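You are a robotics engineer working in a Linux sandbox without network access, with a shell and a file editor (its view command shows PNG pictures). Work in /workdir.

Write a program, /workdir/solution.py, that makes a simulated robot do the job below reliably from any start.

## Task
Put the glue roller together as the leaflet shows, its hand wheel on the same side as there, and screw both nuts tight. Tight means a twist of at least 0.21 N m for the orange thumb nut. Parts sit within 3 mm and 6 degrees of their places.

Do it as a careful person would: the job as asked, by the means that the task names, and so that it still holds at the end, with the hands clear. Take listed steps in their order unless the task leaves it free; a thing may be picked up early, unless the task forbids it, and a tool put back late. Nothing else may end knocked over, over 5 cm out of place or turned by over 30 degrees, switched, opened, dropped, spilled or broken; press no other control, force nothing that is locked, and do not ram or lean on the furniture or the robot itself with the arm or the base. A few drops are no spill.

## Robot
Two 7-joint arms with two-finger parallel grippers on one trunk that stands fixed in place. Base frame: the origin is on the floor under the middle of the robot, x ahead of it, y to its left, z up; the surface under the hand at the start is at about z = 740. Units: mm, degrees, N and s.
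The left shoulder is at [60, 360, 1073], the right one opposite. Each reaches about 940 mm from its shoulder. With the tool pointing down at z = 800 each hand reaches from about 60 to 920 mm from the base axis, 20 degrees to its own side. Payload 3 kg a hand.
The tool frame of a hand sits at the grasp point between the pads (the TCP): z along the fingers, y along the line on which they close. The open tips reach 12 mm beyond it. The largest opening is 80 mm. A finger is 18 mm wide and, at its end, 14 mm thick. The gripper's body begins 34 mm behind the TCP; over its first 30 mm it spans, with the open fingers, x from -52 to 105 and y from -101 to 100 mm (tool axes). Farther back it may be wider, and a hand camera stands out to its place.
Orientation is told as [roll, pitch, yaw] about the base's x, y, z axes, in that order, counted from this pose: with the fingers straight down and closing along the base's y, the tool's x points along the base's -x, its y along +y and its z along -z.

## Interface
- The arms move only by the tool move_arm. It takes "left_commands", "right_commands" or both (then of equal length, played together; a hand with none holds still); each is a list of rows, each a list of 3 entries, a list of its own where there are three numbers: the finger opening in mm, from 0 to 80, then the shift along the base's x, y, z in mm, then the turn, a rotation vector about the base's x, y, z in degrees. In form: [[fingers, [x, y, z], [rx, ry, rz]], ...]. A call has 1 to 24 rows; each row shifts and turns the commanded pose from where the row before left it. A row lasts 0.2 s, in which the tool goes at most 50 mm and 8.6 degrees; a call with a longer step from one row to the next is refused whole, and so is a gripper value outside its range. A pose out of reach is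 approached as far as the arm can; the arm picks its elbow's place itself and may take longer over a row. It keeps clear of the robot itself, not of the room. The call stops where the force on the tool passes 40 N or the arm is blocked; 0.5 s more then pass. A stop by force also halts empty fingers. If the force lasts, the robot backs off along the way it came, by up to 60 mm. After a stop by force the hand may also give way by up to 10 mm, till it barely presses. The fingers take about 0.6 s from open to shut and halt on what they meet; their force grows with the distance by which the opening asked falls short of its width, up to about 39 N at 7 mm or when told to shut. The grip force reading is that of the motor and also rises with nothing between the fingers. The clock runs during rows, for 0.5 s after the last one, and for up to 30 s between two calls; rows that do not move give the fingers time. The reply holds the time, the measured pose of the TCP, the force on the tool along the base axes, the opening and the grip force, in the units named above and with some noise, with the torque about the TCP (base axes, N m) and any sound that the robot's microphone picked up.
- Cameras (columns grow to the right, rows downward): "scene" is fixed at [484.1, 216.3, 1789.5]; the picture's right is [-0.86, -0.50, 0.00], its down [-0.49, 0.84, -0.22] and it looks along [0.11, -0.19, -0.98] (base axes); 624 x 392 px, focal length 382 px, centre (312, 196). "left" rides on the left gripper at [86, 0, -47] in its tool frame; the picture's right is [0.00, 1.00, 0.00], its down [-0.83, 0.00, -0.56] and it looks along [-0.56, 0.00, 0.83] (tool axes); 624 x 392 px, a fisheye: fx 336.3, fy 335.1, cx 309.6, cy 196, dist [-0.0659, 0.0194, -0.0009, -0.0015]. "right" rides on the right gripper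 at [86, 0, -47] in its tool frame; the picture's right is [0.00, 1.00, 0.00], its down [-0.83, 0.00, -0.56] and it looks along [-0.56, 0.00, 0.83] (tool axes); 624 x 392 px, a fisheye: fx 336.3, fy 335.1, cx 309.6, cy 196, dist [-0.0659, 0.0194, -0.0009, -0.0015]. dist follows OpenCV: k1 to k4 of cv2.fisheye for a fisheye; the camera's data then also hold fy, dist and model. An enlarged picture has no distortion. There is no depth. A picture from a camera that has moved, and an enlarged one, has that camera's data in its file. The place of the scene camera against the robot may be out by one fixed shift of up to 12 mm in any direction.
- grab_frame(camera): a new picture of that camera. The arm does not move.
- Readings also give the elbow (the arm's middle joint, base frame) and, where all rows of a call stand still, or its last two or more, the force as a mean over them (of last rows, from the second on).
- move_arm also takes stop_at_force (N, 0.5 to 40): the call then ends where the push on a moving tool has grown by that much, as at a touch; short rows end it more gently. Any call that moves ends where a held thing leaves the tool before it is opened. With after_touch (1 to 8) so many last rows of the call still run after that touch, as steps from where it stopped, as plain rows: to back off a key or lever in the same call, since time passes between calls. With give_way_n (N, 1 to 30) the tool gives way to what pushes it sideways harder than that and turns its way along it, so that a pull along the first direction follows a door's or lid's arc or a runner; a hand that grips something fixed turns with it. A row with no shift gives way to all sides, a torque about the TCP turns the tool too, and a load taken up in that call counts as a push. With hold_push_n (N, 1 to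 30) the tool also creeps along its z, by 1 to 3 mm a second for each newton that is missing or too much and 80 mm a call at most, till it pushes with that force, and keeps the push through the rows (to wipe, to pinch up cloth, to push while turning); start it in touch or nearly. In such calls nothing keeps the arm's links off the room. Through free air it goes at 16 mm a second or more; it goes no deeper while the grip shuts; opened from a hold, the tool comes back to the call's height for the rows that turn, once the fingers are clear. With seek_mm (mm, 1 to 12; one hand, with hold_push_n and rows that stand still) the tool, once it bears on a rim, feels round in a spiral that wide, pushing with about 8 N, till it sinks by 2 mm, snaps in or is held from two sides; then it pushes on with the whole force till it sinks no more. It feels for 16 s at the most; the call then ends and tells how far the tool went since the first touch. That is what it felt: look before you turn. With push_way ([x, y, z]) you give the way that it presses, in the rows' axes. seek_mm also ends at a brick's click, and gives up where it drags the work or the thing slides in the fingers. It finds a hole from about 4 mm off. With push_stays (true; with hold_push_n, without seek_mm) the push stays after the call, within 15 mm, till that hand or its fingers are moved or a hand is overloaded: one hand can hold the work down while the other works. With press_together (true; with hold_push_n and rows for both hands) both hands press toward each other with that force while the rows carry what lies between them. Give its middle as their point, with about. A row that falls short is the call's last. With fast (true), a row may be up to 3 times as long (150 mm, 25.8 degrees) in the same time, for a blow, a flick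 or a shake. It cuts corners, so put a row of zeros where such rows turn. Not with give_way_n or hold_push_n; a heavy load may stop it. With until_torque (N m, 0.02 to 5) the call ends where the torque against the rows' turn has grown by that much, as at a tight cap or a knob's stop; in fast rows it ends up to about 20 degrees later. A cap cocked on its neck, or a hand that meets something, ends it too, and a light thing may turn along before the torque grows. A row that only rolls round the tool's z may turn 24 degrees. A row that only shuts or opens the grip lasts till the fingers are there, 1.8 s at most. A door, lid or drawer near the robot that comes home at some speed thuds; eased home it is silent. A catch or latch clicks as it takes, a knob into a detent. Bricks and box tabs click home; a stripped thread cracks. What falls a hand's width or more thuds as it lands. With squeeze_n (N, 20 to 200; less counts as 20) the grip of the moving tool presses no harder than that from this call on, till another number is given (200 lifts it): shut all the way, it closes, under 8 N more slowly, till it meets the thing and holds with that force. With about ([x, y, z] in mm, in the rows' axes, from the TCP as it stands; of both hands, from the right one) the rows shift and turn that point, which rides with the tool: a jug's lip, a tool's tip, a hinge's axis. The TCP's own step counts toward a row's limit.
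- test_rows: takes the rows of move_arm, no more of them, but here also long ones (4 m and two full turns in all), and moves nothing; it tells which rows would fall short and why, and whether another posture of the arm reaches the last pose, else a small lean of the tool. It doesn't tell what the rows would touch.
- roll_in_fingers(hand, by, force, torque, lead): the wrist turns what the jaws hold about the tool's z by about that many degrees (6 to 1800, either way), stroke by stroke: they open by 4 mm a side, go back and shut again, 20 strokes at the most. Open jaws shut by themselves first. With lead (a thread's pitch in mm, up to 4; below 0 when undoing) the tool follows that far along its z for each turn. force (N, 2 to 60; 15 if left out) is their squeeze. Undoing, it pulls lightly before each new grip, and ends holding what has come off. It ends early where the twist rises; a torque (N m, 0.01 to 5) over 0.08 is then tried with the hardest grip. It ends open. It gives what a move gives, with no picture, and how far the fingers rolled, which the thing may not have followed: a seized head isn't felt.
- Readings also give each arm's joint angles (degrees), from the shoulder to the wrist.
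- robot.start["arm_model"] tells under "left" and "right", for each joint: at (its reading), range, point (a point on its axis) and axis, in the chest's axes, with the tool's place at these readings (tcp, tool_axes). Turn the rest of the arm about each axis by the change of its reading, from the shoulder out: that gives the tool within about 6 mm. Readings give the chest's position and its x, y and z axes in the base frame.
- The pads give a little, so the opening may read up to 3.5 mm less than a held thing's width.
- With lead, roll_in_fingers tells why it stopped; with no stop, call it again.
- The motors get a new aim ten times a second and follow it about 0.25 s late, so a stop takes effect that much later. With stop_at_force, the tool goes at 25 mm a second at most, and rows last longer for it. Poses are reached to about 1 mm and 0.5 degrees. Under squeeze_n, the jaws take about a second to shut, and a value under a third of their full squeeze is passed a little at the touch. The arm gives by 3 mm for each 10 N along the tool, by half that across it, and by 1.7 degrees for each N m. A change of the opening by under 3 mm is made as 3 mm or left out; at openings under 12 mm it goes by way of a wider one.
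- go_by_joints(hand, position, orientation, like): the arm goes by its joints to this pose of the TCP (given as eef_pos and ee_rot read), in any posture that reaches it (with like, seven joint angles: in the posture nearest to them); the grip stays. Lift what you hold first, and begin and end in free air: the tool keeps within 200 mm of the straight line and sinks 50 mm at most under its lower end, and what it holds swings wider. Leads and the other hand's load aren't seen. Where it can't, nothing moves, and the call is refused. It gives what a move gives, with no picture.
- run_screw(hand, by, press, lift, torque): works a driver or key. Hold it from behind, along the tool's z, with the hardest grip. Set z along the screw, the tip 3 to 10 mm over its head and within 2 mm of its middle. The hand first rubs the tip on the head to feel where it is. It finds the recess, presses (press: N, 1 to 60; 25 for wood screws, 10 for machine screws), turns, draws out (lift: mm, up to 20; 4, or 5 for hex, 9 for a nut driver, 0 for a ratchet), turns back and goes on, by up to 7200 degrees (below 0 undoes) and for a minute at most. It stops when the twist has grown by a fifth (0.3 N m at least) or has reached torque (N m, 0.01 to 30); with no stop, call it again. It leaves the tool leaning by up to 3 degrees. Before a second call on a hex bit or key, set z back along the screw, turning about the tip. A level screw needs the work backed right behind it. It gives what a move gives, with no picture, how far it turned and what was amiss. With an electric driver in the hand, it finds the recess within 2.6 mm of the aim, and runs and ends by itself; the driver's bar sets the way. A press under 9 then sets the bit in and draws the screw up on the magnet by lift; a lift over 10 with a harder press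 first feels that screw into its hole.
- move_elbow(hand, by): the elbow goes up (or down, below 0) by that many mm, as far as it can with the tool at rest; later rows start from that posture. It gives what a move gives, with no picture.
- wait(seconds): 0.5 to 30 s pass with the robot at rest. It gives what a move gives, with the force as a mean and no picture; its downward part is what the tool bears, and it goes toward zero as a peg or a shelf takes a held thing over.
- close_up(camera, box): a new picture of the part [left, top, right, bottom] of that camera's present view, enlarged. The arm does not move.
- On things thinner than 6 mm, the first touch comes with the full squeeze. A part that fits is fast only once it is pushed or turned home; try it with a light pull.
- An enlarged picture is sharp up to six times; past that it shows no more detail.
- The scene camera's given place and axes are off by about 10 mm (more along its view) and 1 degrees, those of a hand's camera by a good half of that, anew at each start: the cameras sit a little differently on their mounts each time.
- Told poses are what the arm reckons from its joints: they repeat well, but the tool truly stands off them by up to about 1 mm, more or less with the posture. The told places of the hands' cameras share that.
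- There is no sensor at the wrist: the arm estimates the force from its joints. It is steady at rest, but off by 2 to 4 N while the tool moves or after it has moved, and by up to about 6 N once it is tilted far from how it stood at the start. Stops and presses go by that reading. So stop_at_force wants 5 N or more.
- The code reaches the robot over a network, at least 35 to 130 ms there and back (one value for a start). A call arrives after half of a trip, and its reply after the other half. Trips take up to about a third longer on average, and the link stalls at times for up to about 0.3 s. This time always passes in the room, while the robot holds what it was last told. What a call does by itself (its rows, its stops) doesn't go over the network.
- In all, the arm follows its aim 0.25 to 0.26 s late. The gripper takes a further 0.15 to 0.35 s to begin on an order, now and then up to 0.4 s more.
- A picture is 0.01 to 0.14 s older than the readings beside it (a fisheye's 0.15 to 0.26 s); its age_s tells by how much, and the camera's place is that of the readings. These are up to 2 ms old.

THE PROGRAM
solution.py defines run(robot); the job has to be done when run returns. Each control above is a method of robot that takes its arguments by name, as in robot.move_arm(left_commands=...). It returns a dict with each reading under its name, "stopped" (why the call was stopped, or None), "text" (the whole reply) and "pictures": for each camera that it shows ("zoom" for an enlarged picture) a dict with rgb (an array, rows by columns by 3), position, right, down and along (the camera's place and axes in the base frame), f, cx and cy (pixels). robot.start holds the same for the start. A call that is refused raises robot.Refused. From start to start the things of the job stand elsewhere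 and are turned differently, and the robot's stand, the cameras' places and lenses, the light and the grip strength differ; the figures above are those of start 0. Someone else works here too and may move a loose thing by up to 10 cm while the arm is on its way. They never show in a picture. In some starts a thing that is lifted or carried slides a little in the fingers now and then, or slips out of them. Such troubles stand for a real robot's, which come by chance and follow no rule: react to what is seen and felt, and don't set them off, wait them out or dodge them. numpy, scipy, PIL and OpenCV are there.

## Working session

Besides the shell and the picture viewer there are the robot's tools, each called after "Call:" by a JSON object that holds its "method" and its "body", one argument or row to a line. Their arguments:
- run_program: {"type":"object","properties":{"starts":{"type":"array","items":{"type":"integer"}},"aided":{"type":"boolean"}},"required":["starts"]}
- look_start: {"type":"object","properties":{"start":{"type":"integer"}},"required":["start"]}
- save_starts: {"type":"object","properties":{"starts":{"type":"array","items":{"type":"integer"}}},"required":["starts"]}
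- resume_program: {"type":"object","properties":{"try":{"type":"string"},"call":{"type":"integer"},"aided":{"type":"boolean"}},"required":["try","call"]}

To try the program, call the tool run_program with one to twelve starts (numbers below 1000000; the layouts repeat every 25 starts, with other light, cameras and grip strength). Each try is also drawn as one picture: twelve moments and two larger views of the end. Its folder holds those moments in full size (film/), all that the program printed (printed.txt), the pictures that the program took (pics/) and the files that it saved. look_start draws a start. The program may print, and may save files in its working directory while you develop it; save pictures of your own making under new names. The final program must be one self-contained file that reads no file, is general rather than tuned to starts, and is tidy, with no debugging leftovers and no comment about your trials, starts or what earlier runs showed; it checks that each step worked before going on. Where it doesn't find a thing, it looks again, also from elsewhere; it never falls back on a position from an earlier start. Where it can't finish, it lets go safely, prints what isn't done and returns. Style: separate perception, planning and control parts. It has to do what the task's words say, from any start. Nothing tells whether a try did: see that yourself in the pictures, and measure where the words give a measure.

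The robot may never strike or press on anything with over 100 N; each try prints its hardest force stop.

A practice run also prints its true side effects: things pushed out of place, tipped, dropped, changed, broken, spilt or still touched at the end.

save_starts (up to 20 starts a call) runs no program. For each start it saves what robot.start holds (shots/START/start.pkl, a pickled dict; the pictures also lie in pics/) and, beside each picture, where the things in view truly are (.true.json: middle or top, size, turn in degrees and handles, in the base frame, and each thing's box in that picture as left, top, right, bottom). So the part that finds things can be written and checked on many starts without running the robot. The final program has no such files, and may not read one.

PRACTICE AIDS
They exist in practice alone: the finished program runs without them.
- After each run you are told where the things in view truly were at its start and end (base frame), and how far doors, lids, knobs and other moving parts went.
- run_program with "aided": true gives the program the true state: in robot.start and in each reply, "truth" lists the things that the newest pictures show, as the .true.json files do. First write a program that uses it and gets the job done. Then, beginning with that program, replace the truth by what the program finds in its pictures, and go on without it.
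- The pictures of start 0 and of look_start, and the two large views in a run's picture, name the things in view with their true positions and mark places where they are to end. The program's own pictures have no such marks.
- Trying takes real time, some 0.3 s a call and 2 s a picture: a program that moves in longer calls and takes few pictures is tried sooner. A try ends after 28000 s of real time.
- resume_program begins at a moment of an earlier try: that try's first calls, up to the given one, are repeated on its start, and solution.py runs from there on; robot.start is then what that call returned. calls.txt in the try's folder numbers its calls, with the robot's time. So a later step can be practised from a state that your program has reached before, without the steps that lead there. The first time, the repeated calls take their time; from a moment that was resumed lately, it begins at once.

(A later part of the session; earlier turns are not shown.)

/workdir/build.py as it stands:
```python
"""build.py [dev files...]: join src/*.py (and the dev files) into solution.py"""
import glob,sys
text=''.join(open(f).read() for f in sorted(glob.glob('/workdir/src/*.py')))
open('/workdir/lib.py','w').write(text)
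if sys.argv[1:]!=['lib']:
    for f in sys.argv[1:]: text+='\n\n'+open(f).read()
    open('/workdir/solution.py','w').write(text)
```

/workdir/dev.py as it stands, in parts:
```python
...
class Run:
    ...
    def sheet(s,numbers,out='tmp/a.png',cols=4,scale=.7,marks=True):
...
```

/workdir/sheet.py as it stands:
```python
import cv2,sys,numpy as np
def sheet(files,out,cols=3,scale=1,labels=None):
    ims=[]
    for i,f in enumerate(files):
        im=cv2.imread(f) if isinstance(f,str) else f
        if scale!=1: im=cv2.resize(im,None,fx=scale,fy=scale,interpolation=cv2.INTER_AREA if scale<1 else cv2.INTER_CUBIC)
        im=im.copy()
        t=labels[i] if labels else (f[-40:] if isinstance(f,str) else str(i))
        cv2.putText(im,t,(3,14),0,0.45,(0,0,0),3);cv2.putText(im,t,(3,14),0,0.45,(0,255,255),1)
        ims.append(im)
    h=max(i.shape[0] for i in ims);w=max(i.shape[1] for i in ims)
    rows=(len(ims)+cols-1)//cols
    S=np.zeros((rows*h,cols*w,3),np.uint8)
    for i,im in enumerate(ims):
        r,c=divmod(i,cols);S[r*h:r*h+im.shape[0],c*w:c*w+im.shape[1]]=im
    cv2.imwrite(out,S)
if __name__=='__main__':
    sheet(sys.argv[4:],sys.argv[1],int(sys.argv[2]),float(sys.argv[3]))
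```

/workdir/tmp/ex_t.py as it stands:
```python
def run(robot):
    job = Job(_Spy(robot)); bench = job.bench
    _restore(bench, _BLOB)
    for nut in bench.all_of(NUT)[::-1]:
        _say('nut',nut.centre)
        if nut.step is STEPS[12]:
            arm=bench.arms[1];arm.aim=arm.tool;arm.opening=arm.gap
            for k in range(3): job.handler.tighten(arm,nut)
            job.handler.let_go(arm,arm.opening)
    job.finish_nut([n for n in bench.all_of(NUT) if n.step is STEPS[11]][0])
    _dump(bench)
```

```bash
cd /workdir && awk '/STATE dragged/{f=1} /STATE step0/{f=0} f{print}' runs/033_start19/log.txt | grep -v "search frame\|fit frame\|calibrated\|patches" | cut -c1-190 | head -80; cat src/10_parts.py | sed -n 150,262p
```

```text
[192 322s r215] STATE dragged
[192 322s r216] take glue trough [567.7 362.9 762.9] left w58 tcp[-1.9  0.  26.1] lean 10 open 76 cost 0.8+0.8
[198 341s r223]   best glue trough p[64] 0.71 seen 1.00 tint 0.90 [568.3 363.6 749.1] [  -0.     0.2 -111.4] n1 moved [-0.8  0.3  1.1] [-0.   0.2 -0. ]
[202 347s r226] take -> gap 57.5 F[-0.3 -0.1  1. ] M[-0.1 -0.1  0.2] tcp[-1.7  0.2 25.7]
[206 351s r228]   best glue trough p[65] 0.67 seen 1.00 tint 0.93 [568.5 364.1 789.3] [   0.     0.4 -111.4] n1 moved [-0.3 -0.1  0.8] [-0.1  0.4  0.1]
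[206 351s r228] pick_up -> gap 57.5 F[-0.6  1.2 -1.8] M[-0.3 -0.   0.2] tcp[-1.6  0.2 24.9] [  0.1 -10.5  -0.1] x[-0.4 -0.9 -0. ]
[209 357s r233]   best glue trough p[66] 0.63 seen 1.00 tint 1.00 [678.2  -3.6 894.5] [ -0.4  -0.  -68.4] n1 moved [ 0.3 -0.1 -0.3] [-0.2 -0.1  0. ]
[209 357s r233]   best frame p[66] 0.73 seen 0.25 tint 0.91 [678.   -3.8 740.1] [ -0.1   0.  -68.4] n1 moved [-0.1 -0.5  0.1] [-0.1  0.   0.1]
[209 357s r233] misfit -> [  -0.2   -0.5 -137.6] [-0.  -0.2 -0. ]
[214 366s r240]   best glue trough p[67] 0.66 seen 0.64 tint 0.96 [678.3  -3.  757.6] [  0.2  -0.1 -68.2] n1 moved [-1.   0.1  0. ] [-0.1  0.1  0.2]
[214 366s r240]   best frame p[67] 0.49 seen 0.26 tint 0.44 [678.5  -3.3 740.3] [ -0.    0.  -68.3] n1 moved [-0.3  0.7  0.3] [-0.   0.   0.1]
[214 366s r240] misfit -> [ 0.3 -0.3 -0.3] [ 0.1  0.3 -0. ]
[214 366s r240] line_up -> glue trough lean 10 fall 0.0 open 68 cost 1.0 depth 7.3
[216 369s r242] lower -> 7.3 left 2.4 F[-2.4  1.7  5.4]
[220 374s r245]   best glue trough p[68] 0.60 seen 1.00 tint 1.00 [679.4  -4.7 895.4] [ -0.2  -0.5 -68.4] n1 moved [ 1.2 -0.2 -0.2] [-0.1 -0.6  0. ]
[220 374s r245]   best frame p[68] 0.75 seen 0.26 tint 0.83 [677.9  -3.5 739.8] [ -0.1   0.2 -68.3] n1 moved [-0.1 -0.6 -0.2] [-0.1  0.2 -0. ]
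[220 374s r245] misfit -> [  -1.4    1.  -138.6] [0.7 0.3 0.1]
[225 382s r253]   best glue trough p[69] 0.65 seen 0.64 tint 0.96 [677.2  -1.7 757.1] [ -0.    0.5 -68.3] n1 moved [-1.3  0.2  0.3] [-0.   0.3  0.1]
[225 382s r253]   best frame p[69] 0.51 seen 0.28 tint 0.56 [678.5  -3.6 739.9] [ -0.1   0.  -68.3] n1 moved [ 0.4  0.5 -0.1] [-0.1  0.   0. ]
[225 382s r253] misfit -> [ 1.3 -1.8 -0.1] [-0.5 -0.2  0. ]
[229 386s r256]   best glue trough p[70] 0.67 seen 0.64 tint 0.96 [678.9  -3.2 757. ] [ -0.   -0.2 -68.4] n1 moved [ 0.1 -0.  -0. ] [-0.1 -0.1  0.1]
[229 386s r256]   best frame p[70] 0.49 seen 0.26 tint 0.56 [678.4  -3.  740.3] [ -0.    0.  -68.3] n1 moved [-0.6  0.2  0.3] [-0.  0.  0.]
[229 386s r256] misfit -> [-0.5  0.1  0.2] [0.2 0.1 0.1]
[229 386s r256] line_up -> glue trough lean 11 fall 0.0 open 68 cost 1.0 depth 6.8
[231 389s r258] lower -> 6.8 left 2.7 F[-1.9  1.7  6.3]
[235 393s r262]   best glue trough p[71] 0.60 seen 1.00 tint 1.00 [678.7  -3.6 894.6] [ -0.2  -0.5 -68.5] n1 moved [ 1.3 -0.2 -0.3] [-0.2 -0.3 -0. ]
[235 393s r262]   best frame p[71] 0.75 seen 0.24 tint 0.91 [677.9  -3.7 740.1] [ -0.1   0.  -68.4] n1 moved [ 0.5 -0.7  0.1] [-0.1  0.  -0.1]
[235 393s r262] misfit -> [  -0.6   -0.3 -137.5] [0.5 0.1 0.1]
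[240 402s r268]   best glue trough p[72] 0.63 seen 0.65 tint 1.00 [677.2  -2.5 757.6] [ -0.1   0.5 -68.4] n1 moved [-1.1  0.1  0.3] [-0.1  0.3  0. ]
[240 402s r268]   best frame p[72] 0.49 seen 0.28 tint 0.40 [678.3  -3.4 740. ] [ -0.1   0.  -68.3] n1 moved [-0.2  0.5 -0. ] [-0.1  0.   0.1]
[240 402s r268] misfit -> [ 1.1 -0.8 -0.6] [-0.5 -0.2  0.2]
[244 405s r271]   best glue trough p[73] 0.67 seen 0.70 tint 0.92 [678.8  -3.1 757.5] [  0.   -0.2 -67.9] n1 moved [-0.4  0.   0.1] [-0.   0.   0.1]
[244 405s r271]   best frame p[73] 0.50 seen 0.26 tint 0.67 [678.5  -3.4 740.2] [ -0.    0.  -68.3] n1 moved [0.  0.2 0.2] [-0.  0. -0.]
[244 405s r271] misfit -> [-0.4  0.1 -0.1] [ 0.2  0.  -0.4]
[244 405s r271] line_up -> glue trough lean 10 fall 0.0 open 68 cost 1.0 depth 7.1
[246 409s r273] lower -> 7.1 left 2.4 F[-3.1  0.4  6.4]
[250 413s r277]   best glue trough p[74] 0.60 seen 1.00 tint 1.00 [678.9  -4.6 895.1] [ -0.3  -0.7 -68.5] n1 moved [ 1.3 -0.2 -0.2] [-0.1 -0.6 -0. ]
[250 413s r277]   best frame p[74] 0.74 seen 0.24 tint 0.91 [677.9  -4.  740. ] [ -0.1   0.  -68.4] n1 moved [ 0.3 -0.8 -0. ] [-0.1  0.  -0.1]
[250 413s r277] misfit -> [  -0.9    0.5 -138.1] [0.7 0.1 0.1]
[255 422s r284]   best glue trough p[75] 0.64 seen 0.64 tint 1.00 [677.5  -2.9 757.5] [  0.2  -0.  -68.4] n1 moved [-1.1  0.1  0.3] [-0.1  0.3  0.1]
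[255 422s r284]   best frame p[75] 0.50 seen 0.27 tint 0.44 [678.6  -3.1 740.3] [ -0.    0.  -68.2] n1 moved [-0.6  1.   0.3] [-0.   0.   0.1]
[255 422s r284] misfit -> [ 1.1 -0.2 -0.2] [0.  0.2 0.1]
[255 422s r284] line_up -> glue trough lean 10 fall 0.0 open 68 cost 1.0 depth 7.2
[257 425s r286] lower -> 7.2 left 2.6 F[-3.   0.7  6.5]
Setback: the glue trough sticks on its way in.
[259 428s r288] put_down glue trough
[265 444s r297] STOPPED move_arm stopped in row 5 (left hand): touch
[266 446s r298] STOPPED move_arm stopped in row 4 (left hand): touch
[266 446s r298] lower -> 15.0 left 1.0 F[-1.1 -1.5  0.9]
[268 449s r299] put_down -> [624.4 349.3 813.6]
[293 495s r322]   search glue trough p[80, 81] 0.83 seen 1.00 tint 0.95 [622.  348.2 749.1] [ 0.5  0.3 30. ] 
[293 495s r322] take glue trough [622.1 348.1 762.9] left w58 tcp[-1.9  0.  26.1] lean 10 open 76 cost 0.8+0.6
[299 506s r328]   best glue trough p[82] 0.68 seen 0.98 tint 0.97 [623.  349.  749.1] [  -0.9   -0.2 -150. ] n1 moved [-1.2 -0.4  1.1] [-0.9 -0.2 -0. ]
[303 511s r330] take -> gap 57.5 F[-1.3 -0.3  0.5] M[ 0.  -0.2  0.1] tcp[-1.8  0.9 26.3]
[307 515s r333]   best glue trough p[83] 0.77 seen 1.00 tint 0.97 [622.7 348.3 789.7] [  -0.    -0.5 -150. ] n1 moved [0.7 0.7 1.1] [-0.2 -0.5 -0.1]
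[307 515s r333] pick_up -> gap 57.5 F[-1.4  1.1 -1.6] M[-0.1 -0.2  0.1] tcp[-2.3  0.1 25.3] [ 0.2 -9.7  0.1] x[-0.9 -0.5  0. ]
[310 521s r337]   best glue trough p[84] 0.70 seen 1.00 tint 1.00 [678.1  -5.  894.5] [ -0.1   0.1 -68.4] n1 moved [ 0.  -0.1 -0. ] [-0.2  0.1 -0.1]
[310 521s r337]   best frame p[84] 0.74 seen 0.26 tint 0.91 [677.8  -3.6 739.9] [ -0.1   0.1 -68.4] n1 moved [-0.5 -0.4 -0.1] [-0.1  0.1  0.1]
[310 521s r337] misfit -> [  -0.2    1.3 -137.6] [ 0.  -0.1 -0. ]
[315 530s r343]   best glue trough p[85] 0.67 seen 0.68 tint 0.96 [678.4  -3.2 757.1] [  0.1   0.  -68.2] n1 moved [ 0.2 -0.1 -0.2] [-0.  -0.   0.1]
[315 530s r343]   best frame p[85] 0.53 seen 0.28 tint 0.40 [678.3  -3.2 740. ] [ -0.1   0.  -68.3] n1 moved [-0.2  0.7 -0. ] [-0.1  0.   0.1]
[315 530s r343] misfit -> [-0.  -0.2 -0.2] [-0.  -0.1  0.1]
[315 530s r343] line_up -> glue trough lean 10 fall 0.0 open 68 cost 0.9 depth 7.2
[317 534s r345] lower -> 7.2 left 0.6 F[-1.8  0.5  2.8]
[322 541s r349]   best frame p[86] 0.70 seen 0.81 tint 0.82 [677.9  -3.4 740. ] [ -0.2   0.1 -68.3] n1 moved [-0.  -0.5 -0. ] [-0.2  0.1 -0. ]
[322 541s r349]   best glue trough p[86] 0.81 seen 1.00 tint 0.93 [678.   -3.1 751.2] [  0.1   0.5 -68.3] n3 moved [-0.2  0.2  1.2] [0.3 0.4 0. ]
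[322 541s r349] inspect -> glue trough True
    """A pair of faces for the pads: boxes between them, in the part's frame, and the ways to take them."""
    axis: np.ndarray
    boxes: list
    bites: tuple
    offsets: tuple = (0,)
    angles: tuple = tuple(range(0, 360, 10))


@dataclass(eq=False)
class Kind:
    """A sort of thing. twins are the turns that leave it the same, berth is extra room kept round it,
    its weight (N) acts at x = balance, and faint allows for edges that show poorly or, below 0,
    are so few that they are easily matched by chance."""
    name: str
    shape: Shape
    colour: str = None
    twins: tuple = (np.eye(4),)
    grips: tuple = ()
    stands: bool = False
    rolls: bool = False
    berth: float = 0.0
    weight: float = 0.5
    balance: float = 0.0
    faint: float = 0.0


@dataclass(eq=False)
class Step:
    """One part's seat in the frame, how far above it the part is lined up, how far it may slide home,
    and how far along x it keeps aside in its slot to pass a roller's shoulder."""
    kind: Kind
    seat: np.ndarray
    entry: float
    fall: float = 0.0
    aside: float = 0.0


COARSE = tuple(range(0, 360, 15))
HALF_TURN = (np.eye(4), turn(EZ, 180))
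BOX_TURNS = HALF_TURN + (turn(EX, 180), turn(EY, 180))


def bearing_kind(name, colour, height, groove_above, groove_below):
    half = height / 2
    flanges = [((x - 1.5, -18, -half), (x + 1.5, 18, half)) for x in (-8.1, 8.1)]
    grips = (Grip(EX, [((-9.6, -18, -half), (9.6, 18, half))], (7.5, 10.3, 14, 19), (0, -6, 6)),
             Grip(EY, flanges, (7.5, 10, 12, 14, 19), (0, -5, 5, -9, 9)),
             Grip(EZ, [((-6, y - 3, -half), (6, y + 3, half)) for y in (-9, 9)], (10, 14), (0, -7, 7), COARSE))
    twins = BOX_TURNS if groove_above == groove_below else HALF_TURN
    return Kind(name, bearing_shape(height, groove_above, groove_below), colour, twins, grips)


def roller_kind(name, colour, radius, hand_wheel, weight):
    grip = Grip(EY, [((-45, -radius, -5), (45, radius, 5))], (13.8,), (0, -10, 10, -16, 16, -24, 24),
                (0, -10, 10, -20, 20, -30, 30))
    twins = [turn(EX, angle) @ flip for angle in (0, -10, 10, -20, 20, -30, 30)
             for flip in HALF_TURN[:1 if hand_wheel else 2]]
    return Kind(name, roller_shape(radius, hand_wheel), colour, tuple(twins), (grip,), rolls=True,
                weight=weight, balance=8.0 * hand_wheel, faint=0.08)


SIDES = (-UPRIGHT_X, UPRIGHT_X)
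FRAME = Kind("frame", frame_shape(), "red", stands=True, grips=(
    *[Grip(EY, [((x - 6, -28.4, 88), (x + 6, 28.4, POST_TOP))], (22,), angles=(0, -10, 10, -20, 20)) for x in SIDES],
    *[Grip(EX, [((x - 6, y - 7.9, 88), (x + 6, y + 7.9, POST_TOP))], (17,), angles=(0, -15, 15, -30, 30))
      for x in SIDES for y in (-POST_Y, POST_Y)]))
LEAFLET = Kind("leaflet", leaflet_shape(), "grey", stands=True, berth=4.0)
BEARING_BOARD = Kind("bearing board", board_shape(()), twins=HALF_TURN, stands=True)
ROLLER_BOARD = Kind("roller board", board_shape(((2, 36), (90, 42))), stands=True)
TROUGH = Kind("glue trough", trough_shape(), "gold", HALF_TURN, (
    Grip(EY, [((-50, -28.75, 1), (50, 28.75, 29.7))], (12, 16, 22), (0, -10, 10, -18, 18, -30, 30)),
    Grip(EZ, [((-50, y - 2, 0), (50, y + 2, 29.7)) for y in (-26.8, 26.8)], (10, 14), (0, -15, 15), COARSE)))
BRONZE = bearing_kind("bronze bearing", "gold", 18, True, False)
NYLON = bearing_kind("nylon bearing", "white", 43, True, True)
CAP = bearing_kind("blue cap", "blue", 17.25, False, True)
STEEL = roller_kind("steel roller", "grey", 22, True, 6.0)
RUBBER = roller_kind("rubber roller", "green", 18, False, 2.0)
BAR = Kind("bridge bar", bar_shape(), "grey", BOX_TURNS, (
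    Grip(EX, [((-9, -28, -4), (9, 28, 4))], (2.5, 3.8, 5.3, 6.3, 8, 11), (0, -8, 8, -16, 16)),
    Grip(EY, [((-7, -30, -4), (7, 30, 4))], (2.5, 3.8, 5.3, 6.3, 8, 11)),
    Grip(EZ, [((-9, -30, -4), (9, 30, 4))], (9, 14), (0, -12, 12), COARSE)), faint=-0.05)
NUT = Kind("thumb nut", nut_shape(), "orange", tuple(turn(EZ, angle) for angle in range(0, 360, 30)), (
    Grip(EY, [((-5, -14.5, 6), (5, 14.5, 17))], (4, 6.5, 9, 11, 14)),
    Grip(EZ, [((-6, -6, 0), (6, 6, 17))], (9, 13), angles=(0,))))
FEED_TABLE = Kind("feed table", feed_table_shape(), "grey", grips=(
    Grip(EX, [((-33, -24, 8), (-21, 24, 24))], (12.5, 9), (0, -8, 8, -14, 14)),
    Grip(EY, [((-53, -26, 0), (53, 26, 8))], (6.3, 8, 12), (0, -12, 12, 24, -40)),
    Grip(EZ, [((-18, -26, 0), (53, 26, 8))], (12, 18), (0, -16, 16), COARSE)))

STEPS = [Step(TROUGH, shift(z=10), 7),
         *[Step(BRONZE, shift(x, 0, 43), 82, fall=46) for x in SIDES],
         Step(STEEL, shift(z=52), 13),
         *[Step(NYLON, shift(x, 0, 73.5), 64, fall=5, aside=0.5 * np.sign(x)) for x in SIDES],
         Step(RUBBER, shift(z=95), 13),
         *[Step(CAP, shift(x, 0, 103.6), 21, fall=10, aside=0.5 * np.sign(x)) for x in SIDES],
         *[Step(BAR, shift(x, 0, POST_TOP + 4), 18, fall=2) for x in SIDES],
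         *[Step(NUT, shift(x, POST_Y, POST_TOP + 8), 10) for x in SIDES],
         Step(FEED_TABLE, shift(0, -58, 65), 10.5, fall=2)]


@dataclass(eq=False)
class Thing:
    kind: Kind
    pose: np.ndarray
    step: Step = None

    @property
    def centre(self):
        return apply(self.pose, self.kind.shape.centre)

    @property
    def solids(self):
        return self.kind.shape.solids
```

```bash
cd /workdir && cat src/40_control.py; cat res.py; cat ex_t.py | head -30; grep -h "has left the fingers\|not in the fingers" runs/0[23]*/log.txt | sort | uniq -c
```

```text
# ======================================================================================
# Control: one arm's moves, grip and pictures
# ======================================================================================
class Setback(Exception):
    """A step did not work out; it may be tried again after a new look."""


class Hopeless(Exception):
    """The job can't be finished."""


class Arm:
    """Keeps the pose that the arm was last told (aim), what it reads, and what it holds."""

    def __init__(self, robot, side):
        self.robot, self.side = robot, side
        start = robot.start
        chest = pose(start["chest position"], np.array(start["chest axes"]).T)
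        self.kinematics = Kinematics(start["arm_model"][side], chest)
        self.read(start)
        self.aim, self.opening, self.first_joints = self.tool, min(self.gap, FULL_OPENING), self.joints
        self.camera = Camera(start["pictures"][side], self.tool)
        self.load, self.grasp, self.origin = None, None, None

    def read(self, reply):
        def value(name):
            return np.array(reply[f"{self.side}_{name}"], float)

        rotation = Rotation.from_euler("xyz", value("ee_rot"), degrees=True).as_matrix()
        self.tool = pose(value("eef_pos"), rotation) @ DOWN
        self.gap, self.force, self.moment = float(value("finger_gap")), value("contact_force"), value("moment")
        self.joints = value("joint angles")
        self.stopped, self.report, self.steady = reply["stopped"], reply["text"], False

    @property
    def hand(self):
        return hand_solids(round(self.gap), round(self.gap))

    def bodies(self):
        return [(self.hand, np.eye(4))] + ([(self.load.solids, inverse(self.grasp.tool))] if self.load else [])

    def _call(self, control, **arguments):
        try:
            self.read(getattr(self.robot, control)(**arguments))
        except self.robot.Refused as refusal:
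            raise Setback(f"{control} was refused: {refusal}") from refusal

    def _send(self, rows, **options):
        """Play rows; False if the arm stopped or fell short."""
        self._call("move_arm", **{f"{self.side}_commands": rows}, **options)
        return not self.stopped and "out of reach" not in self.report

    def follow(self, way, step=45.0, **options):
        """Go through these poses in rows of at most `step` mm; False if the arm did not get there."""
        rows = []
        for goal in way:
            start = self.aim
            distance, angle = difference(start, goal)
            count = int(max(distance / step, angle / 8.3)) + 1
            for share in np.arange(1, count + 1) / count:
                between = blend(start, goal, share)
                move = (between[:3, 3] - self.aim[:3, 3]).round(1)
                spin = rotation_vector(between @ inverse(self.aim))
                rows.append([self.opening, move.tolist(), spin.tolist()])
                self.aim = pose(self.aim[:3, 3] + move, between[:3, :3])
        for first in range(0, len(rows), 24):
            if not self._send(rows[first:first + 24], **options):
                self.aim = self.tool
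                return False
        return True

    def feel_to(self, goal, step=5.0, force=12.0):
        """Go there slowly; False at a touch. The force is only estimated, so a stop counts if it comes twice."""
        return any(self.follow([goal], step, stop_at_force=float(force)) for _ in range(2))

    def set_fingers(self, opening):
        self.opening = float(np.clip(opening, 0, FULL_OPENING))
        self._send([[self.opening, [0, 0, 0], [0, 0, 0]]])

    def holds(self):
        return self.load is not None and -4.5 < self.gap - self.grasp.width < 3

    def screw(self, **options):
        self._call("roll_in_fingers", hand=self.side, **options)
        self.aim, self.opening = self.tool, min(self.gap, FULL_OPENING)

    def raise_elbow(self):
        """The elbow drifts aside from move to move, and the plans count on it being up."""
        if abs(self.joints[2]) > 15:
            self._call("move_elbow", hand=self.side, by=200)

    def unwind(self):
        """In free air: go back to a posture like the first one, if the shoulder has wound itself up."""
        if abs(self.joints[2]) > 40:
            angles = Rotation.from_matrix((self.aim @ DOWN)[:3, :3]).as_euler("xyz", degrees=True)
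            self._call("go_by_joints", hand=self.side, position=self.aim[:3, 3].tolist(),
                       orientation=angles.tolist(), like=self.first_joints.tolist())

    def settle(self):
        if not self.steady:
            self.read(self.robot.wait(seconds=0.5))
            self.steady = True

    def photograph(self, point, radius):
        """An enlarged picture of what lies within the radius round a point."""
        self.settle()
        view = self.tool @ self.camera.mount @ self.camera.correction
        seen = apply(inverse(view), point)
        middle = np.clip(self.camera.pixels(seen), 30, PICTURE_SIZE - 30)
        half = max(50.0, self.camera.focal[0] * np.arctan(radius / np.linalg.norm(seen)))
        box = np.r_[np.maximum(middle - half, 0), np.minimum(middle + half, PICTURE_SIZE)]
        shot = self.robot.close_up(camera=self.side, box=box.astype(int).tolist())["pictures"]["zoom"]
        self.camera.note(shot, self.tool)
        return Picture(shot, self.camera, self.hand)
"""res.py RUN STATE files...: build with that state embedded. STATE 'end:CALL[:k]' takes the last dump, with step k done"""
import sys,pickle,base64,glob,subprocess
d=sorted(glob.glob(f'/workdir/runs/{sys.argv[1]}*'))[-1];log=pickle.load(open(d+'/log.pkl','rb'))
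if sys.argv[2].startswith('end'):
    from lib import *
    a=sys.argv[2].split(':');s=list(log['states'].values())[-1];s['call']=int(a[1]);T=s['things']=list(log['things'])
    for v in s['arms'].values(): v['aim']=None
    for k in map(int,a[2:]):
        seat=[t[1] for t in T if t[0]=='frame'][0]@STEPS[k].seat
        i=min((i for i,t in enumerate(T) if t[0]==STEPS[k].kind.name),key=lambda i:difference(T[i][1],seat)[0]);T[i]=(T[i][0],seat,k)
else: s=log['states'][sys.argv[2]]
open('/workdir/tmp/blob.py','w').write(f'_BLOB = {base64.b64encode(pickle.dumps(s))!r}\n')
subprocess.run(['python3','build.py','hooks.py','tmp/blob.py']+sys.argv[3:]);print(d,'call',s['call'])
def run(robot):
    job = Job(_Spy(robot)); bench = job.bench; arm = bench.arms[0]; R = arm.robot
    log = open('walk.txt', 'w')
    def say(n):
        q = arm.joints.round().astype(int); out = ''
        if abs(q[2]) > 12:
            t0 = _STATE['time']; before = arm.tool; arm.read(R.move_elbow(hand='left', by=200))
            out = f'-> {arm.joints.round().astype(int)} {_STATE["time"] - t0:.1f}s {np.array(difference(before, arm.tool))} {arm.stopped}'
        print(n, arm.tool[:3, 3].round(), q, out, file=log, flush=True)
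    def go(x, y, z, yaw): bench.travel(arm, shift(x, y, z) @ turn(EZ, yaw) @ DOWN); say('go')
    say('start')
    rng = np.random.default_rng(1)
    for k in range(12):
        try:
            bench.park(arm); say('park')
            go(rng.uniform(500, 650), rng.uniform(200, 400), rng.uniform(920, 990), rng.uniform(-130, 30))
            go(rng.uniform(600, 700), rng.uniform(-40, 60), 950, rng.uniform(-130, 30))
        except Setback as e: say(str(e))
    print(arm.report[-300:], file=log)
    print(' ' * 2600)
      1 Setback: the bronze bearing has left the fingers.
      2 Setback: the thumb nut is not in the fingers as it should be.
```

```bash
cd /workdir && awk '/STATE step11/{f=1} /STATE step12/{f=0} f{print}' runs/033_start21/log.txt | grep -v "search frame\|fit frame\|calibrated\|patches\|best frame" | cut -c1-190 | head -60
```

```text
[640 1172s r819] STATE step11
[640 1172s r819] take thumb nut [ 547.6 -350.9  748.5] right w29 tcp[ 0.   0.  18.3] lean 0 open 47 cost 1.4+2.2
[645 1184s r823]   best thumb nut p[136] 0.92 seen 1.00 tint 1.00 [ 547.1 -351.2  740.3] [  0.2  -0.2 -14.9] n1 moved [-0.4 -0.4  0.3] [ 0.2 -0.2  0. ]
Setback: the fingers did not close on the thumb nut.
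[674 1228s r846]   search thumb nut p[141, 142] 0.73 seen 1.00 tint 1.00 [ 509.8 -320.7  757.9] [-180.    -0.2   98.7] 
[674 1228s r846] take thumb nut [ 509.8 -320.7  748.5] right w29 tcp[4.  0.  0.5] lean 20 open 47 cost 2.7+2.3
[679 1240s r852]   best thumb nut p[143] 0.72 seen 1.00 tint 1.00 [ 510.3 -320.7  757.6] [-179.7    0.5  -21.5] n1 moved [ 0.4 -0.1 -0.6] [ 0.3 -0.5  0.2]
[683 1246s r855] take -> gap 29.0 F[-0.5  0.1  0.4] M[ 0.  -0.1  0.2] tcp[4.  0.1 0.4]
[687 1250s r858]   best thumb nut p[144] 0.78 seen 1.00 tint 1.00 [ 510.6 -321.   797.5] [-179.9    0.2  -21.4] n1 moved [ 0.3 -0.1 -0.7] [ 0.  -0.2  0. ]
[687 1250s r858] pick_up -> gap 29.0 F[-0.3  0.9 -1.9] M[ 0.  -0.2  0.2] tcp[3.7 0.2 1.1] [  0.  160.3  -0.1] x[ 0.9 -0.4 -0. ]
[687 1250s r858] put_down thumb nut
[693 1267s r871] STOPPED move_arm stopped in row 5 (right hand): touch
[694 1268s r872] lower -> 15.0 left 1.0 F[ 0.2 -2.3 10. ]
[696 1272s r874] put_down -> [ 741.6 -308.1  807.6]
[707 1287s r882]   search thumb nut p[146, 147] 0.79 seen 0.99 tint 1.00 [ 734.7 -304.   762.2] [ 90.2 -52.7  25. ] 
[707 1287s r882] take thumb nut [ 738.3 -311.7  762.2] right w29 tcp[-8.3  0.  21.4] lean 51 open 47 cost 3.6+5.4
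[712 1297s r887]   best thumb nut p[148] 0.69 seen 1.00 tint 1.00 [ 735.1 -305.   762.7] [ -90.8   82.7 -155.7] n1 moved [-0.5 -0.1  1.1] [ 0. -0.  0.]
[716 1303s r889] take -> gap 27.1 F[ 0.3 -0.4 -0.6] M[ 0.1 -0.1  0. ] tcp[-9.2  0.3 21.4]
[720 1307s r892]   best thumb nut p[149] 0.65 seen 0.88 tint 1.00 [ 736.1 -304.1  802.1] [ -87.6   82.7 -152.6] n1 moved [-1.   1.  -0.1] [ 0.3 -0.5 -0.1]
[720 1307s r892] pick_up -> gap 27.1 F[-0.3  0.4 -3.1] M[ 0.2 -0.1  0.1] tcp[-8.  -0.6 21.6] [ -0.2 -39.6   0.2] x[-0.1 -0.1 -1. ]
[720 1307s r892] put_down thumb nut
[728 1326s r904] lower -> 15.0 left 0.2 F[ 0.1 -0.8 -1. ]
[730 1329s r906] put_down -> [ 745.2 -321.8  812.1]
[739 1344s r913]   search thumb nut p[151, 152] 0.77 seen 1.00 tint 1.00 [ 746.  -311.2  748.8] [ -0.2   0.  175.9] 
[739 1344s r913] take thumb nut [ 746.  -311.3  756.5] right w29 tcp[ 0.   0.  18.3] lean 0 open 47 cost 1.4+0.4
[744 1355s r920]   best thumb nut p[153] 0.82 seen 1.00 tint 1.00 [ 746.1 -311.8  748.4] [ 0.3 -0.3 26. ] n1 moved [-0.1 -0.6  0.4] [ 0.3 -0.3  0. ]
[748 1361s r923] take -> gap 29.3 F[ 1.4 -0.5  0.9] M[0.  0.1 0.2] tcp[-0.4  0.4 18.5]
[752 1364s r926]   best thumb nut p[154] 0.70 seen 1.00 tint 1.00 [ 745.6 -312.2  788. ] [-0.   0.1 26. ] n1 moved [-0.3  0.2  0.4] [-0.   0.1 -0. ]
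[752 1364s r926] pick_up -> gap 29.3 F[ 0.6  0.  -0.9] M[ 0.  -0.1  0.1] tcp[-0.2  0.2 18.1] [ 0. -0.  0.] x[ 0.9  0.4 -0. ]
[756 1371s r932]   best thumb nut p[155] 0.65 seen 0.95 tint 1.00 [724.2 -65.8 895.7] [ -0.1   0.3 138.8] n1 moved [-0.4 -0.1  0.1] [-0.   0.2 -0. ]
[756 1371s r932] misfit -> [ -0.8   0.2 -25. ] [0.1 0.1 0.3]
[760 1375s r937]   best thumb nut p[156] 0.67 seen 0.95 tint 1.00 [723.  -65.8 871.1] [ -0.1   0.3 139.2] n1 moved [-0.3 -0.1  0.1] [ 0.   0.3 -0. ]
[760 1375s r937] misfit -> [ 0.3  0.4 -0.4] [ 0.1  0.1 -0.2]
[764 1378s r942]   best thumb nut p[157] 0.68 seen 0.95 tint 1.00 [723.9 -64.9 869.7] [ -0.2  -0.1 139.3] n1 moved [-0.3 -0.1  0.1] [ 0.   0.3 -0. ]
[764 1378s r942] misfit -> [-0.4 -0.3  0.8] [-0.2 -0.2 -0.2]
[764 1378s r942] line_up -> thumb nut lean 0 fall 0.0 open 39 cost 0.8 depth 9.2
[765 1380s r945] STOPPED move_arm stopped in row 4 (right hand): touch
[766 1381s r948] STOPPED move_arm stopped in row 5 (right hand): touch
[766 1381s r948] lower -> 9.2 left 7.3 F[ 0.5 -0.8  1.2]
[767 1411s r979] screw -> 450 0.3 fingers rolled: 450.0 strokes: 4 F[ 0.2 -0.2 -0.8]
[769 1412s r980]   best thumb nut p[158] 0.71 seen 1.00 tint 1.00 [723.8 -66.1 866.1] [  0.    0.1 -72.2] n9 moved [0.6 0.3 5.1] [-0.1  0.1 -1.3]
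[770 1413s r981] centre_on_nut -> 5.1
[771 1479s r1040] screw -> 1800 0.3 fingers rolled: 1040.0 strokes: 7 F[0.3 0.7 0.3]
[773 1480s r1042]   best thumb nut p[159] 0.85 seen 1.00 tint 1.00 [723.4 -66.5 862.8] [ -0.1  -0.1 -62.1] n9 moved [ 0.7 -0.5  2. ] [ 0.  -0.2  8.6]
[774 1481s r1042] centre_on_nut -> 2.0
[775 1542s r1097] STOPPED roll_in_fingers the twist at the wrist rose to the torque asked for
[775 1542s r1097] screw -> 976 0.3 fingers rolled: 685.0 strokes: 6 F[ 0.3  0.3 -0.2]
[777 1543s r1098]   best thumb nut p[160] 0.80 seen 1.00 tint 0.43 [723.6 -66.5 860.9] [  0.4  -0.  -53. ] n9 moved [0.2 0.3 0.6] [ 0.3 -0.  18.1]
[778 1544s r1098] centre_on_nut -> 0.6
[792 1558s r1111] tighten -> 0.36
A thumb nut is tight: it bore 0.36 N m.
```

```bash
cd /workdir && awk '$1>=645 && $1<=652' runs/033_start21/moves.txt | cut -c1-250; sed -n 646,654p runs/033_start21/calls.txt | cut -c1-200; grep -h -B3 -A3 "has left the fingers" runs/0[23]*/log.txt | cut -c1-200; grep -c "" runs/033_start21/printed.txt; head -5 runs/033_start21/printed.txt
```

```text
646 r 4 [ -0.6  -0.3 -15.6] [0.1 0.4 0.1] open 47 {'stop_at_force': 12.0} | at [ 547.  -350.7  782.8] lag [-0.1  0.5 -0.5] [-0.2  0.4 -0.1] F [ 0.5 -1.4  0.1] M [ 0.1 -0.2  0.1] 0.12 gap 45.3 q [  9  24  -7 138   8  19  11] 
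647 r 5 [  0.   0. -21.] [-0. -0. -0.] open 47 {'stop_at_force': 12.0} | at [ 550.5 -352.3  766.6] lag [ 3.4 -1.1  4.3] [ 0.3 -0.4 -0.2] F [ 4.6 -3.8  9.1] M [ 0.3 -0.2  0.1] 0.08 gap 47.3 q [  7  27  -5 137   9  16   9] 
648 r 3 [ 0.  0. -4.] [-0.  0. -0.] open 47 {'stop_at_force': 7.0} | at [ 547.  -350.5  758.3] lag [-0.1  0.7  0. ] [-0.   0.2  0.1] F [ 0.1 -0.6 -0.2] M [ 0.1 -0.1  0.1] 0.12 gap 47.7 q [  8  28  -5 137   9  16   9] 
649 r 1 [0 0 0] [0 0 0] open 0 {} | at [ 547.  -350.4  758.3] lag [-0.1  0.8  0. ] [-0.   0.2  0.1] F [ 0.1 -0.7 -0.4] M [ 0.1 -0.1  0.1] 0.12 gap 0.0 q [  8  28  -5 137   9  16  10] 
650 r 1 [0 0 0] [0 0 0] open 47 {} | at [ 547.  -350.4  758.3] lag [-0.1  0.8  0. ] [-0.   0.2  0.1] F [ 0.1 -0.7 -0.4] M [ 0.1 -0.1  0.1] 0.12 gap 47.5 q [  8  28  -5 137   9  16  10] 
651 r 9 [ 0.  0. 40.] [-0.  0. -0.] open 47 {'stop_at_force': 12.0} | at [ 546.9 -350.5  798. ] lag [-0.2  0.7 -0.3] [-0.   0.2  0.1] F [ 0.1 -0.9 -0.5] M [ 0.1 -0.1  0.2] 0.22 gap 47.5 q [  9  21  -7 139   7  20  11] 
646 1185.1 s move_arm
647 1187.3 s move_arm
648 1188.6 s move_arm
649 1189.8 s move_arm
650 1191.0 s move_arm
651 1193.4 s move_arm
652 1194.4 s wait
653 1195.5 s wait
654 1199.9 s move_arm
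[238 390s r312] take bronze bearing [ 679.2 -158.6  757. ] left w19 tcp[ 0.  8. 11.] lean 10 open 37 cost 1.1+0.8
[243 408s r321]   best bronze bearing p[75] 0.80 seen 0.96 tint 0.57 [ 680.7 -158.4  756.9] [-0.2  0.  69.5] n1 moved [ 0.7 -1.3 -0.1] [-0.2  0.  -0.5]
[247 413s r324] take -> gap 18.9 F[ 0.  -3.5  1.2] M[ 0.4  0.2 -0.1] tcp[-0.6  8.6 10.7]
Setback: the bronze bearing has left the fingers.
[253 419s r329] STOPPED move_arm stopped in row 1 (left hand): the held thing left the tool; the commanded pose is now the measured one
[257 425s r333]   search frame p[77] 0.68 seen 1.00 tint 0.50 [659.8 -41.2 739.7] [   0.     0.1 -178.3] 
[263 439s r340]   search frame p[78] 0.80 seen 0.93 tint 0.58 [658.1 -41.5 740.1] [   0.    -0.  -178.4] 
0
```

```bash
cd /workdir && cat > tmp/v.py <<'E'
from dev import *
r=Run('033_start21')
r.sheet([136,141,142,143],cols=2,scale=.8,marks=True)
E
./py tmp/v.py; awk '$1>=640 && $1<=645' runs/033_start21/moves.txt | cut -c1-250
```

```text
640 r 9 [ 0.  0. 40.] [0. 0. 0.] open 46 {'stop_at_force': 12.0} | at [676.   69.6 918.9] lag [-0.3 -0.4 -0.2] [ 0.   0.1 -0. ] F [ 0.  -0.1 -1.5] M [ 0.  -0.1  0.1] 0.11 gap 45.3 q [36 46 -2 72  2 62 60] 
641 r 1 [0 0 0] [0 0 0] open 47 {} | at [676.   69.6 918.6] lag [-0.3 -0.4 -0.5] [ 0.   0.1 -0. ] F [ 0.   0.  -1.4] M [ 0.1 -0.1  0.1] 0.1 gap 45.3 q [36 46 -2 72  2 62 60] 
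642 r 19 [-128.4 -420.5  -11.3] [-0.  -0.1 11.3] open 47 {} | at [ 547.5 -350.8  907.6] lag [-0.1  0.1  0.3] [-0.1 -0.5 -0.1] F [ 0.8  1.1 -0.5] M [-0.1  0.1  0.2] 0.22 gap 45.3 q [ 12   5 -10 140   1  35  15] 
643 r 22 [   0.    0. -109.] [ 0. -0. -0.] open 47 {'stop_at_force': 12.0} | at [ 547.7 -350.5  799.2] lag [0.1 0.4 0.9] [-0.2 -0.5 -0.1] F [-0.6 -0.8  1.1] M [ 0.2 -0.2  0.2] 0.22 gap 45.3 q [ 10  21  -7 139   7  20  11] 
```

View /workdir/tmp/a.png

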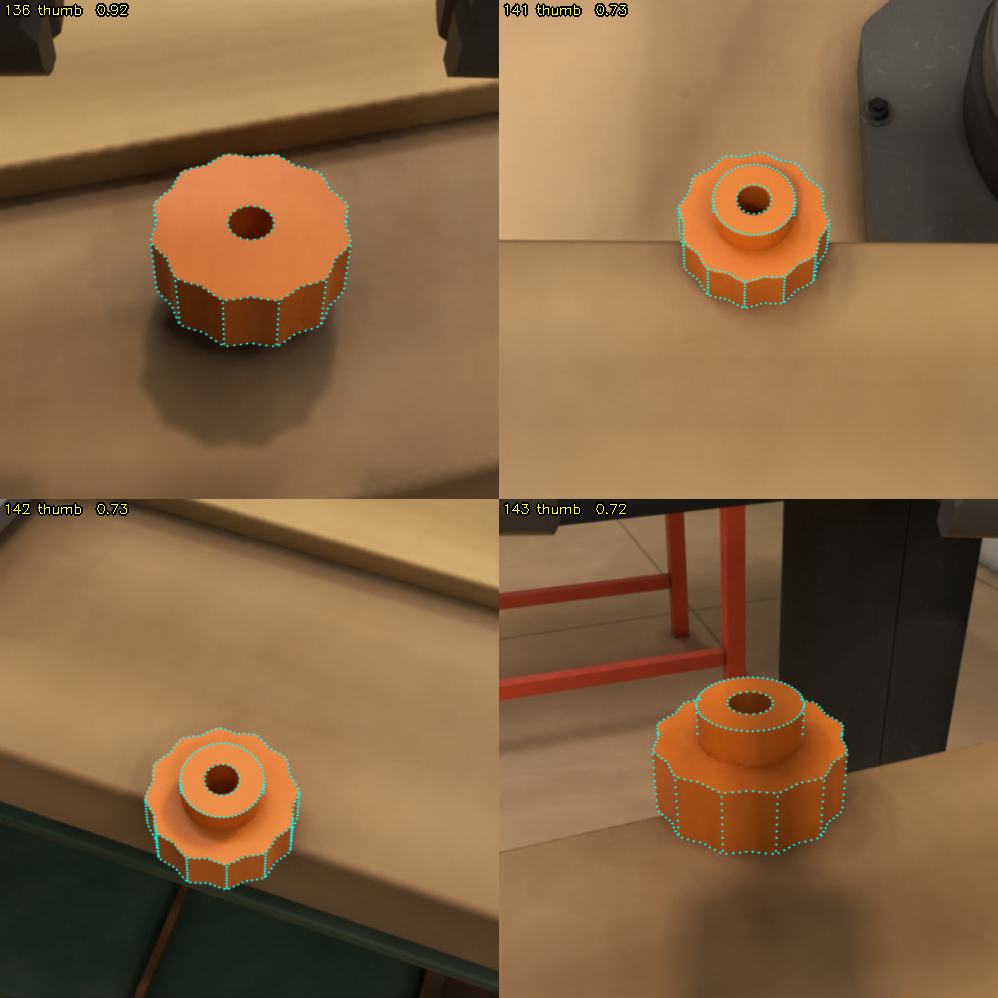

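```bash
cd /workdir && for d in runs/02[3-9]* runs/033*; do [ -f $d/log.txt ] && grep -H "Setback" $d/log.txt | sed 's/runs\///; s/\/log.txt:Setback//' ; done | sort | uniq -c | awk '{$1="";print}' | sed 's/^ \([^:]*\): \(.*\)/\2 @\1/' | sort | cut -c1-120
```

```text
no free way leads there. @027_start5
no free way leads there. @028_start9
the blue cap is not where it was. @029_start18
the blue cap is not where it was. @033_start20
the blue cap is not where it was. @033_start24
the bridge bar did not come up. @027_start0
the bridge bar did not come up. @027_start4
the bronze bearing has left the fingers. @027_start4
the bronze bearing is not where it was. @028_start9
the bronze bearing is not where it was. @033_start19
the feed table can't go in as it is held. @028_start9
the feed table could not be lined up. @028_start7
the feed table did not come up. @028_start8
the feed table sticks on its way in. @028_start7
the fingers did not close on the thumb nut. @033_start21
the fingers met something on their way to the nylon bearing. @028_start10
the fingers met something on their way to the nylon bearing. @033_start23
the frame is not where it was. @027_start0
the frame is not where it was. @029_start15
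the frame is not where it was. @033_start23
the glue trough sticks on its way in. @033_start19
the left arm was stopped on its way: stopped in row 17 (left hand): the held thing left the tool; the commanded pose is 
the left arm was stopped on its way: stopped in row 4 (left hand): the held thing left the tool; the commanded pose is n
the left arm was stopped on its way: stopped in row 7 (left hand): the held thing left the tool; the commanded pose is n
the nylon bearing can't go in as it is held. @033_start24
the nylon bearing did not come up. @027_start2
the nylon bearing did not come up. @028_start8
the right arm was stopped on its way: stopped in row 10 (right hand): the held thing left the tool; the commanded pose i
the right arm was stopped on its way: stopped in row 19 (right hand): the held thing left the tool; the commanded pose i
the steel roller can't go in as it is held. @027_start1
the steel roller can't go in as it is held. @028_start8
the steel roller is not where it was. @029_start17
the thumb nut is not in the fingers as it should be. @027_start4
the thumb nut is not in the fingers as it should be. @033_start20
the thumb nut is not where it was. @027_start4
the thumb nut met something above its place. @033_start23
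there is no room to put the steel roller down. @027_start1
there is no way to take the bridge bar. @027_start6
there is no way to take the bridge bar. @029_start13
```

```bash
cd /workdir && for r in 033_start23 028_start10; do grep -B5 -A22 "fingers met something" runs/$r/log.txt | grep -v "search frame\|fit frame\|calibrated\|patches\|best frame" | cut -c1-190 | head -12; echo; done; for r in 029_start18 033_start20 033_start24 028_start9 033_start19 029_start17 027_start4; do grep -B2 -A32 "[lpgtr] is not where it was" runs/$r/log.txt | grep "take \|search [^f]" | cut -c1-130 | head -2; done
```

```text
[379 629s r416] STATE step4
[379 629s r416] take nylon bearing [ 810.1 -132.9  754.6] right w36 tcp[11.6  0.   6.7] lean 16 open 54 cost 2.5+2.4
[384 641s r421]   best nylon bearing p[99] 0.57 seen 1.00 tint 1.00 [ 811.1 -135.4  749.7] [  0.5 -87.  -71.9] n1 moved [-4.1  0.1 -3.8] [ -0.1 -10.9   0.1]
[386 645s r423] STOPPED move_arm stopped in row 5 (right hand): touch
[387 646s r424] STOPPED move_arm stopped in row 1 (right hand): touch
Setback: the fingers met something on their way to the nylon bearing.
[412 680s r443]   search nylon bearing p[104, 105] 0.67 seen 1.00 tint 0.98 [ 810.6 -134.3  750.4] [  80.   -89.7 -151.2] 
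[412 680s r444] take nylon bearing [ 810.6 -134.3  749.6] right w36 tcp[14.1  0.   5.1] lean 20 open 54 cost 2.7+2.4
[418 694s r448]   best nylon bearing p[106] 0.80 seen 0.97 tint 1.00 [ 810.8 -135.   749.7] [-178.4  -89.9  -72.8] n1 moved [0.1 0.  0.7] [ 0.  -0.1  0. ]
[422 700s r450] take -> gap 35.0 F[-0.1 -2.2 -0.6] M[-0.   0.1  0. ] tcp[14.   0.1  4.9]
[426 704s r453]   best nylon bearing p[107] 0.75 seen 0.91 tint 1.00 [ 810.7 -134.7  790.2] [ 93.6 -89.8  15.2] n1 moved [0.3 0.3 0.2] [-0.1 -0.  -0.2]
[426 704s r453] pick_up -> gap 35.0 F[-1.6 -1.8 -1.8] M[ 0.  -0.  -0.2] tcp[13.7 -0.2  4.6] [-0.  70.   0.2] x[0. 0. 1.]

[645 1108s r796]   search nylon bearing p[161, 163] 0.73 seen 0.95 tint 1.00 [ 681.3 -257.4  757.5] [ 27.6 -89.9 107.9] 
[645 1108s r797] take nylon bearing [ 681.3 -257.4  757.6] right w36 tcp[-9.8  0.  11.7] lean 50 open 54 cost 2.3+3.3
[650 1121s r804]   best nylon bearing p[165] 0.88 seen 0.99 tint 1.00 [ 681.  -257.5  757.6] [144.7  89.1 -79.8] n1 moved [0.  0.3 0.2] [-0.   0.8  0.5]
[652 1124s r806] STOPPED move_arm stopped in row 5 (right hand): touch
[653 1126s r808] STOPPED move_arm stopped in row 3 (right hand): touch
Setback: the fingers met something on their way to the nylon bearing.
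[674 1159s r832]   search nylon bearing p[170, 171] 0.79 seen 1.00 tint 1.00 [ 681.5 -257.5  757.6] [ -74.7  -89.9 -149.6] 
[674 1159s r833] take nylon bearing [ 681.5 -257.5  757.6] right w36 tcp[-9.8  0.  11.7] lean 50 open 54 cost 2.3+3.3
[680 1170s r840]   best nylon bearing p[172] 0.89 seen 1.00 tint 1.00 [ 680.8 -257.3  757.6] [139.4  89.  -85. ] n1 moved [-0.   0.3  0.7] [0.  0.8 0.6]
[682 1174s r843] STOPPED move_arm stopped in row 5 (right hand): touch
[683 1175s r845] STOPPED move_arm stopped in row 3 (right hand): touch
Setback: the fingers met something on their way to the nylon bearing.

[383 642s r542] take blue cap [ 799.  -370.9  756.6] right w19 tcp[ 0.   8.4 13.4] lean 10 open 37 cost 1.4+0.6
[413 698s r576]   search blue cap p[109, 110] 0.83 seen 1.00 tint 0.97 [ 739.1 -350.3  756.9] [   0.1    0.1 -115.6] 
[492 811s r523] take blue cap [ 764.4 -421.6  756.6] right w19 tcp[ 0.   8.4 13.4] lean 10 open 37 cost 1.4+0.6
[523 871s r550]   search blue cap p[120, 121] 0.87 seen 1.00 tint 0.98 [ 787.7 -370.5  756.6] [ 0.1  0.  -4.9] 
[822 1375s r860] take blue cap [ 721.2 -276.6  756.6] right w19 tcp[ 0.   8.4 13.4] lean 10 open 37 cost 1.4+0.6
[857 1445s r892]   search blue cap p[179, 180] 0.90 seen 1.00 tint 1.00 [ 804.6 -325.7  756.8] [ -0.1   0.  -92.5] 
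[257 460s r290] take bronze bearing [ 839.4 -322.4  757. ] right w36 tcp[-1.6  0.   9.3] lean 10 open 54 cost 2.9+0.6
[283 510s r325]   search bronze bearing p[75, 76] 0.78 seen 1.00 tint 0.87 [ 770.1 -269.9  756.8] [ 0.  -0.3 -5.2] 
[322 541s r354] take bronze bearing [ 739.7 -193.5  757. ] right w19 tcp[ 0.  6. 11.] lean 0 open 37 cost 1.1+0.4
[352 599s r380]   search bronze bearing p[92, 93] 0.77 seen 0.87 tint 0.98 [ 794.5 -230.8  756.8] [-0.1  0.1 75.2] 
[301 491s r413] take steel roller [875.1 387.  769. ] left w44 tcp[-0.6  0.   3.5] lean 8 open 62 cost 2.1+2.8
[331 550s r447]   search steel roller p[92, 93] 0.68 seen 1.00 tint 0.60 [924.4 381.8 762.4] [ 0.  -1.3 33.6] 
[689 1126s r869] take thumb nut [ 745.1 -265.3  756.5] right w29 tcp[ 0.   0.  18.3] lean 0 open 47 cost 1.4+0.4
[716 1173s r897]   search thumb nut p[161, 162] 0.80 seen 1.00 tint 0.87 [ 805.  -206.7  748.6] [-0.  -0.  45.1] 
```

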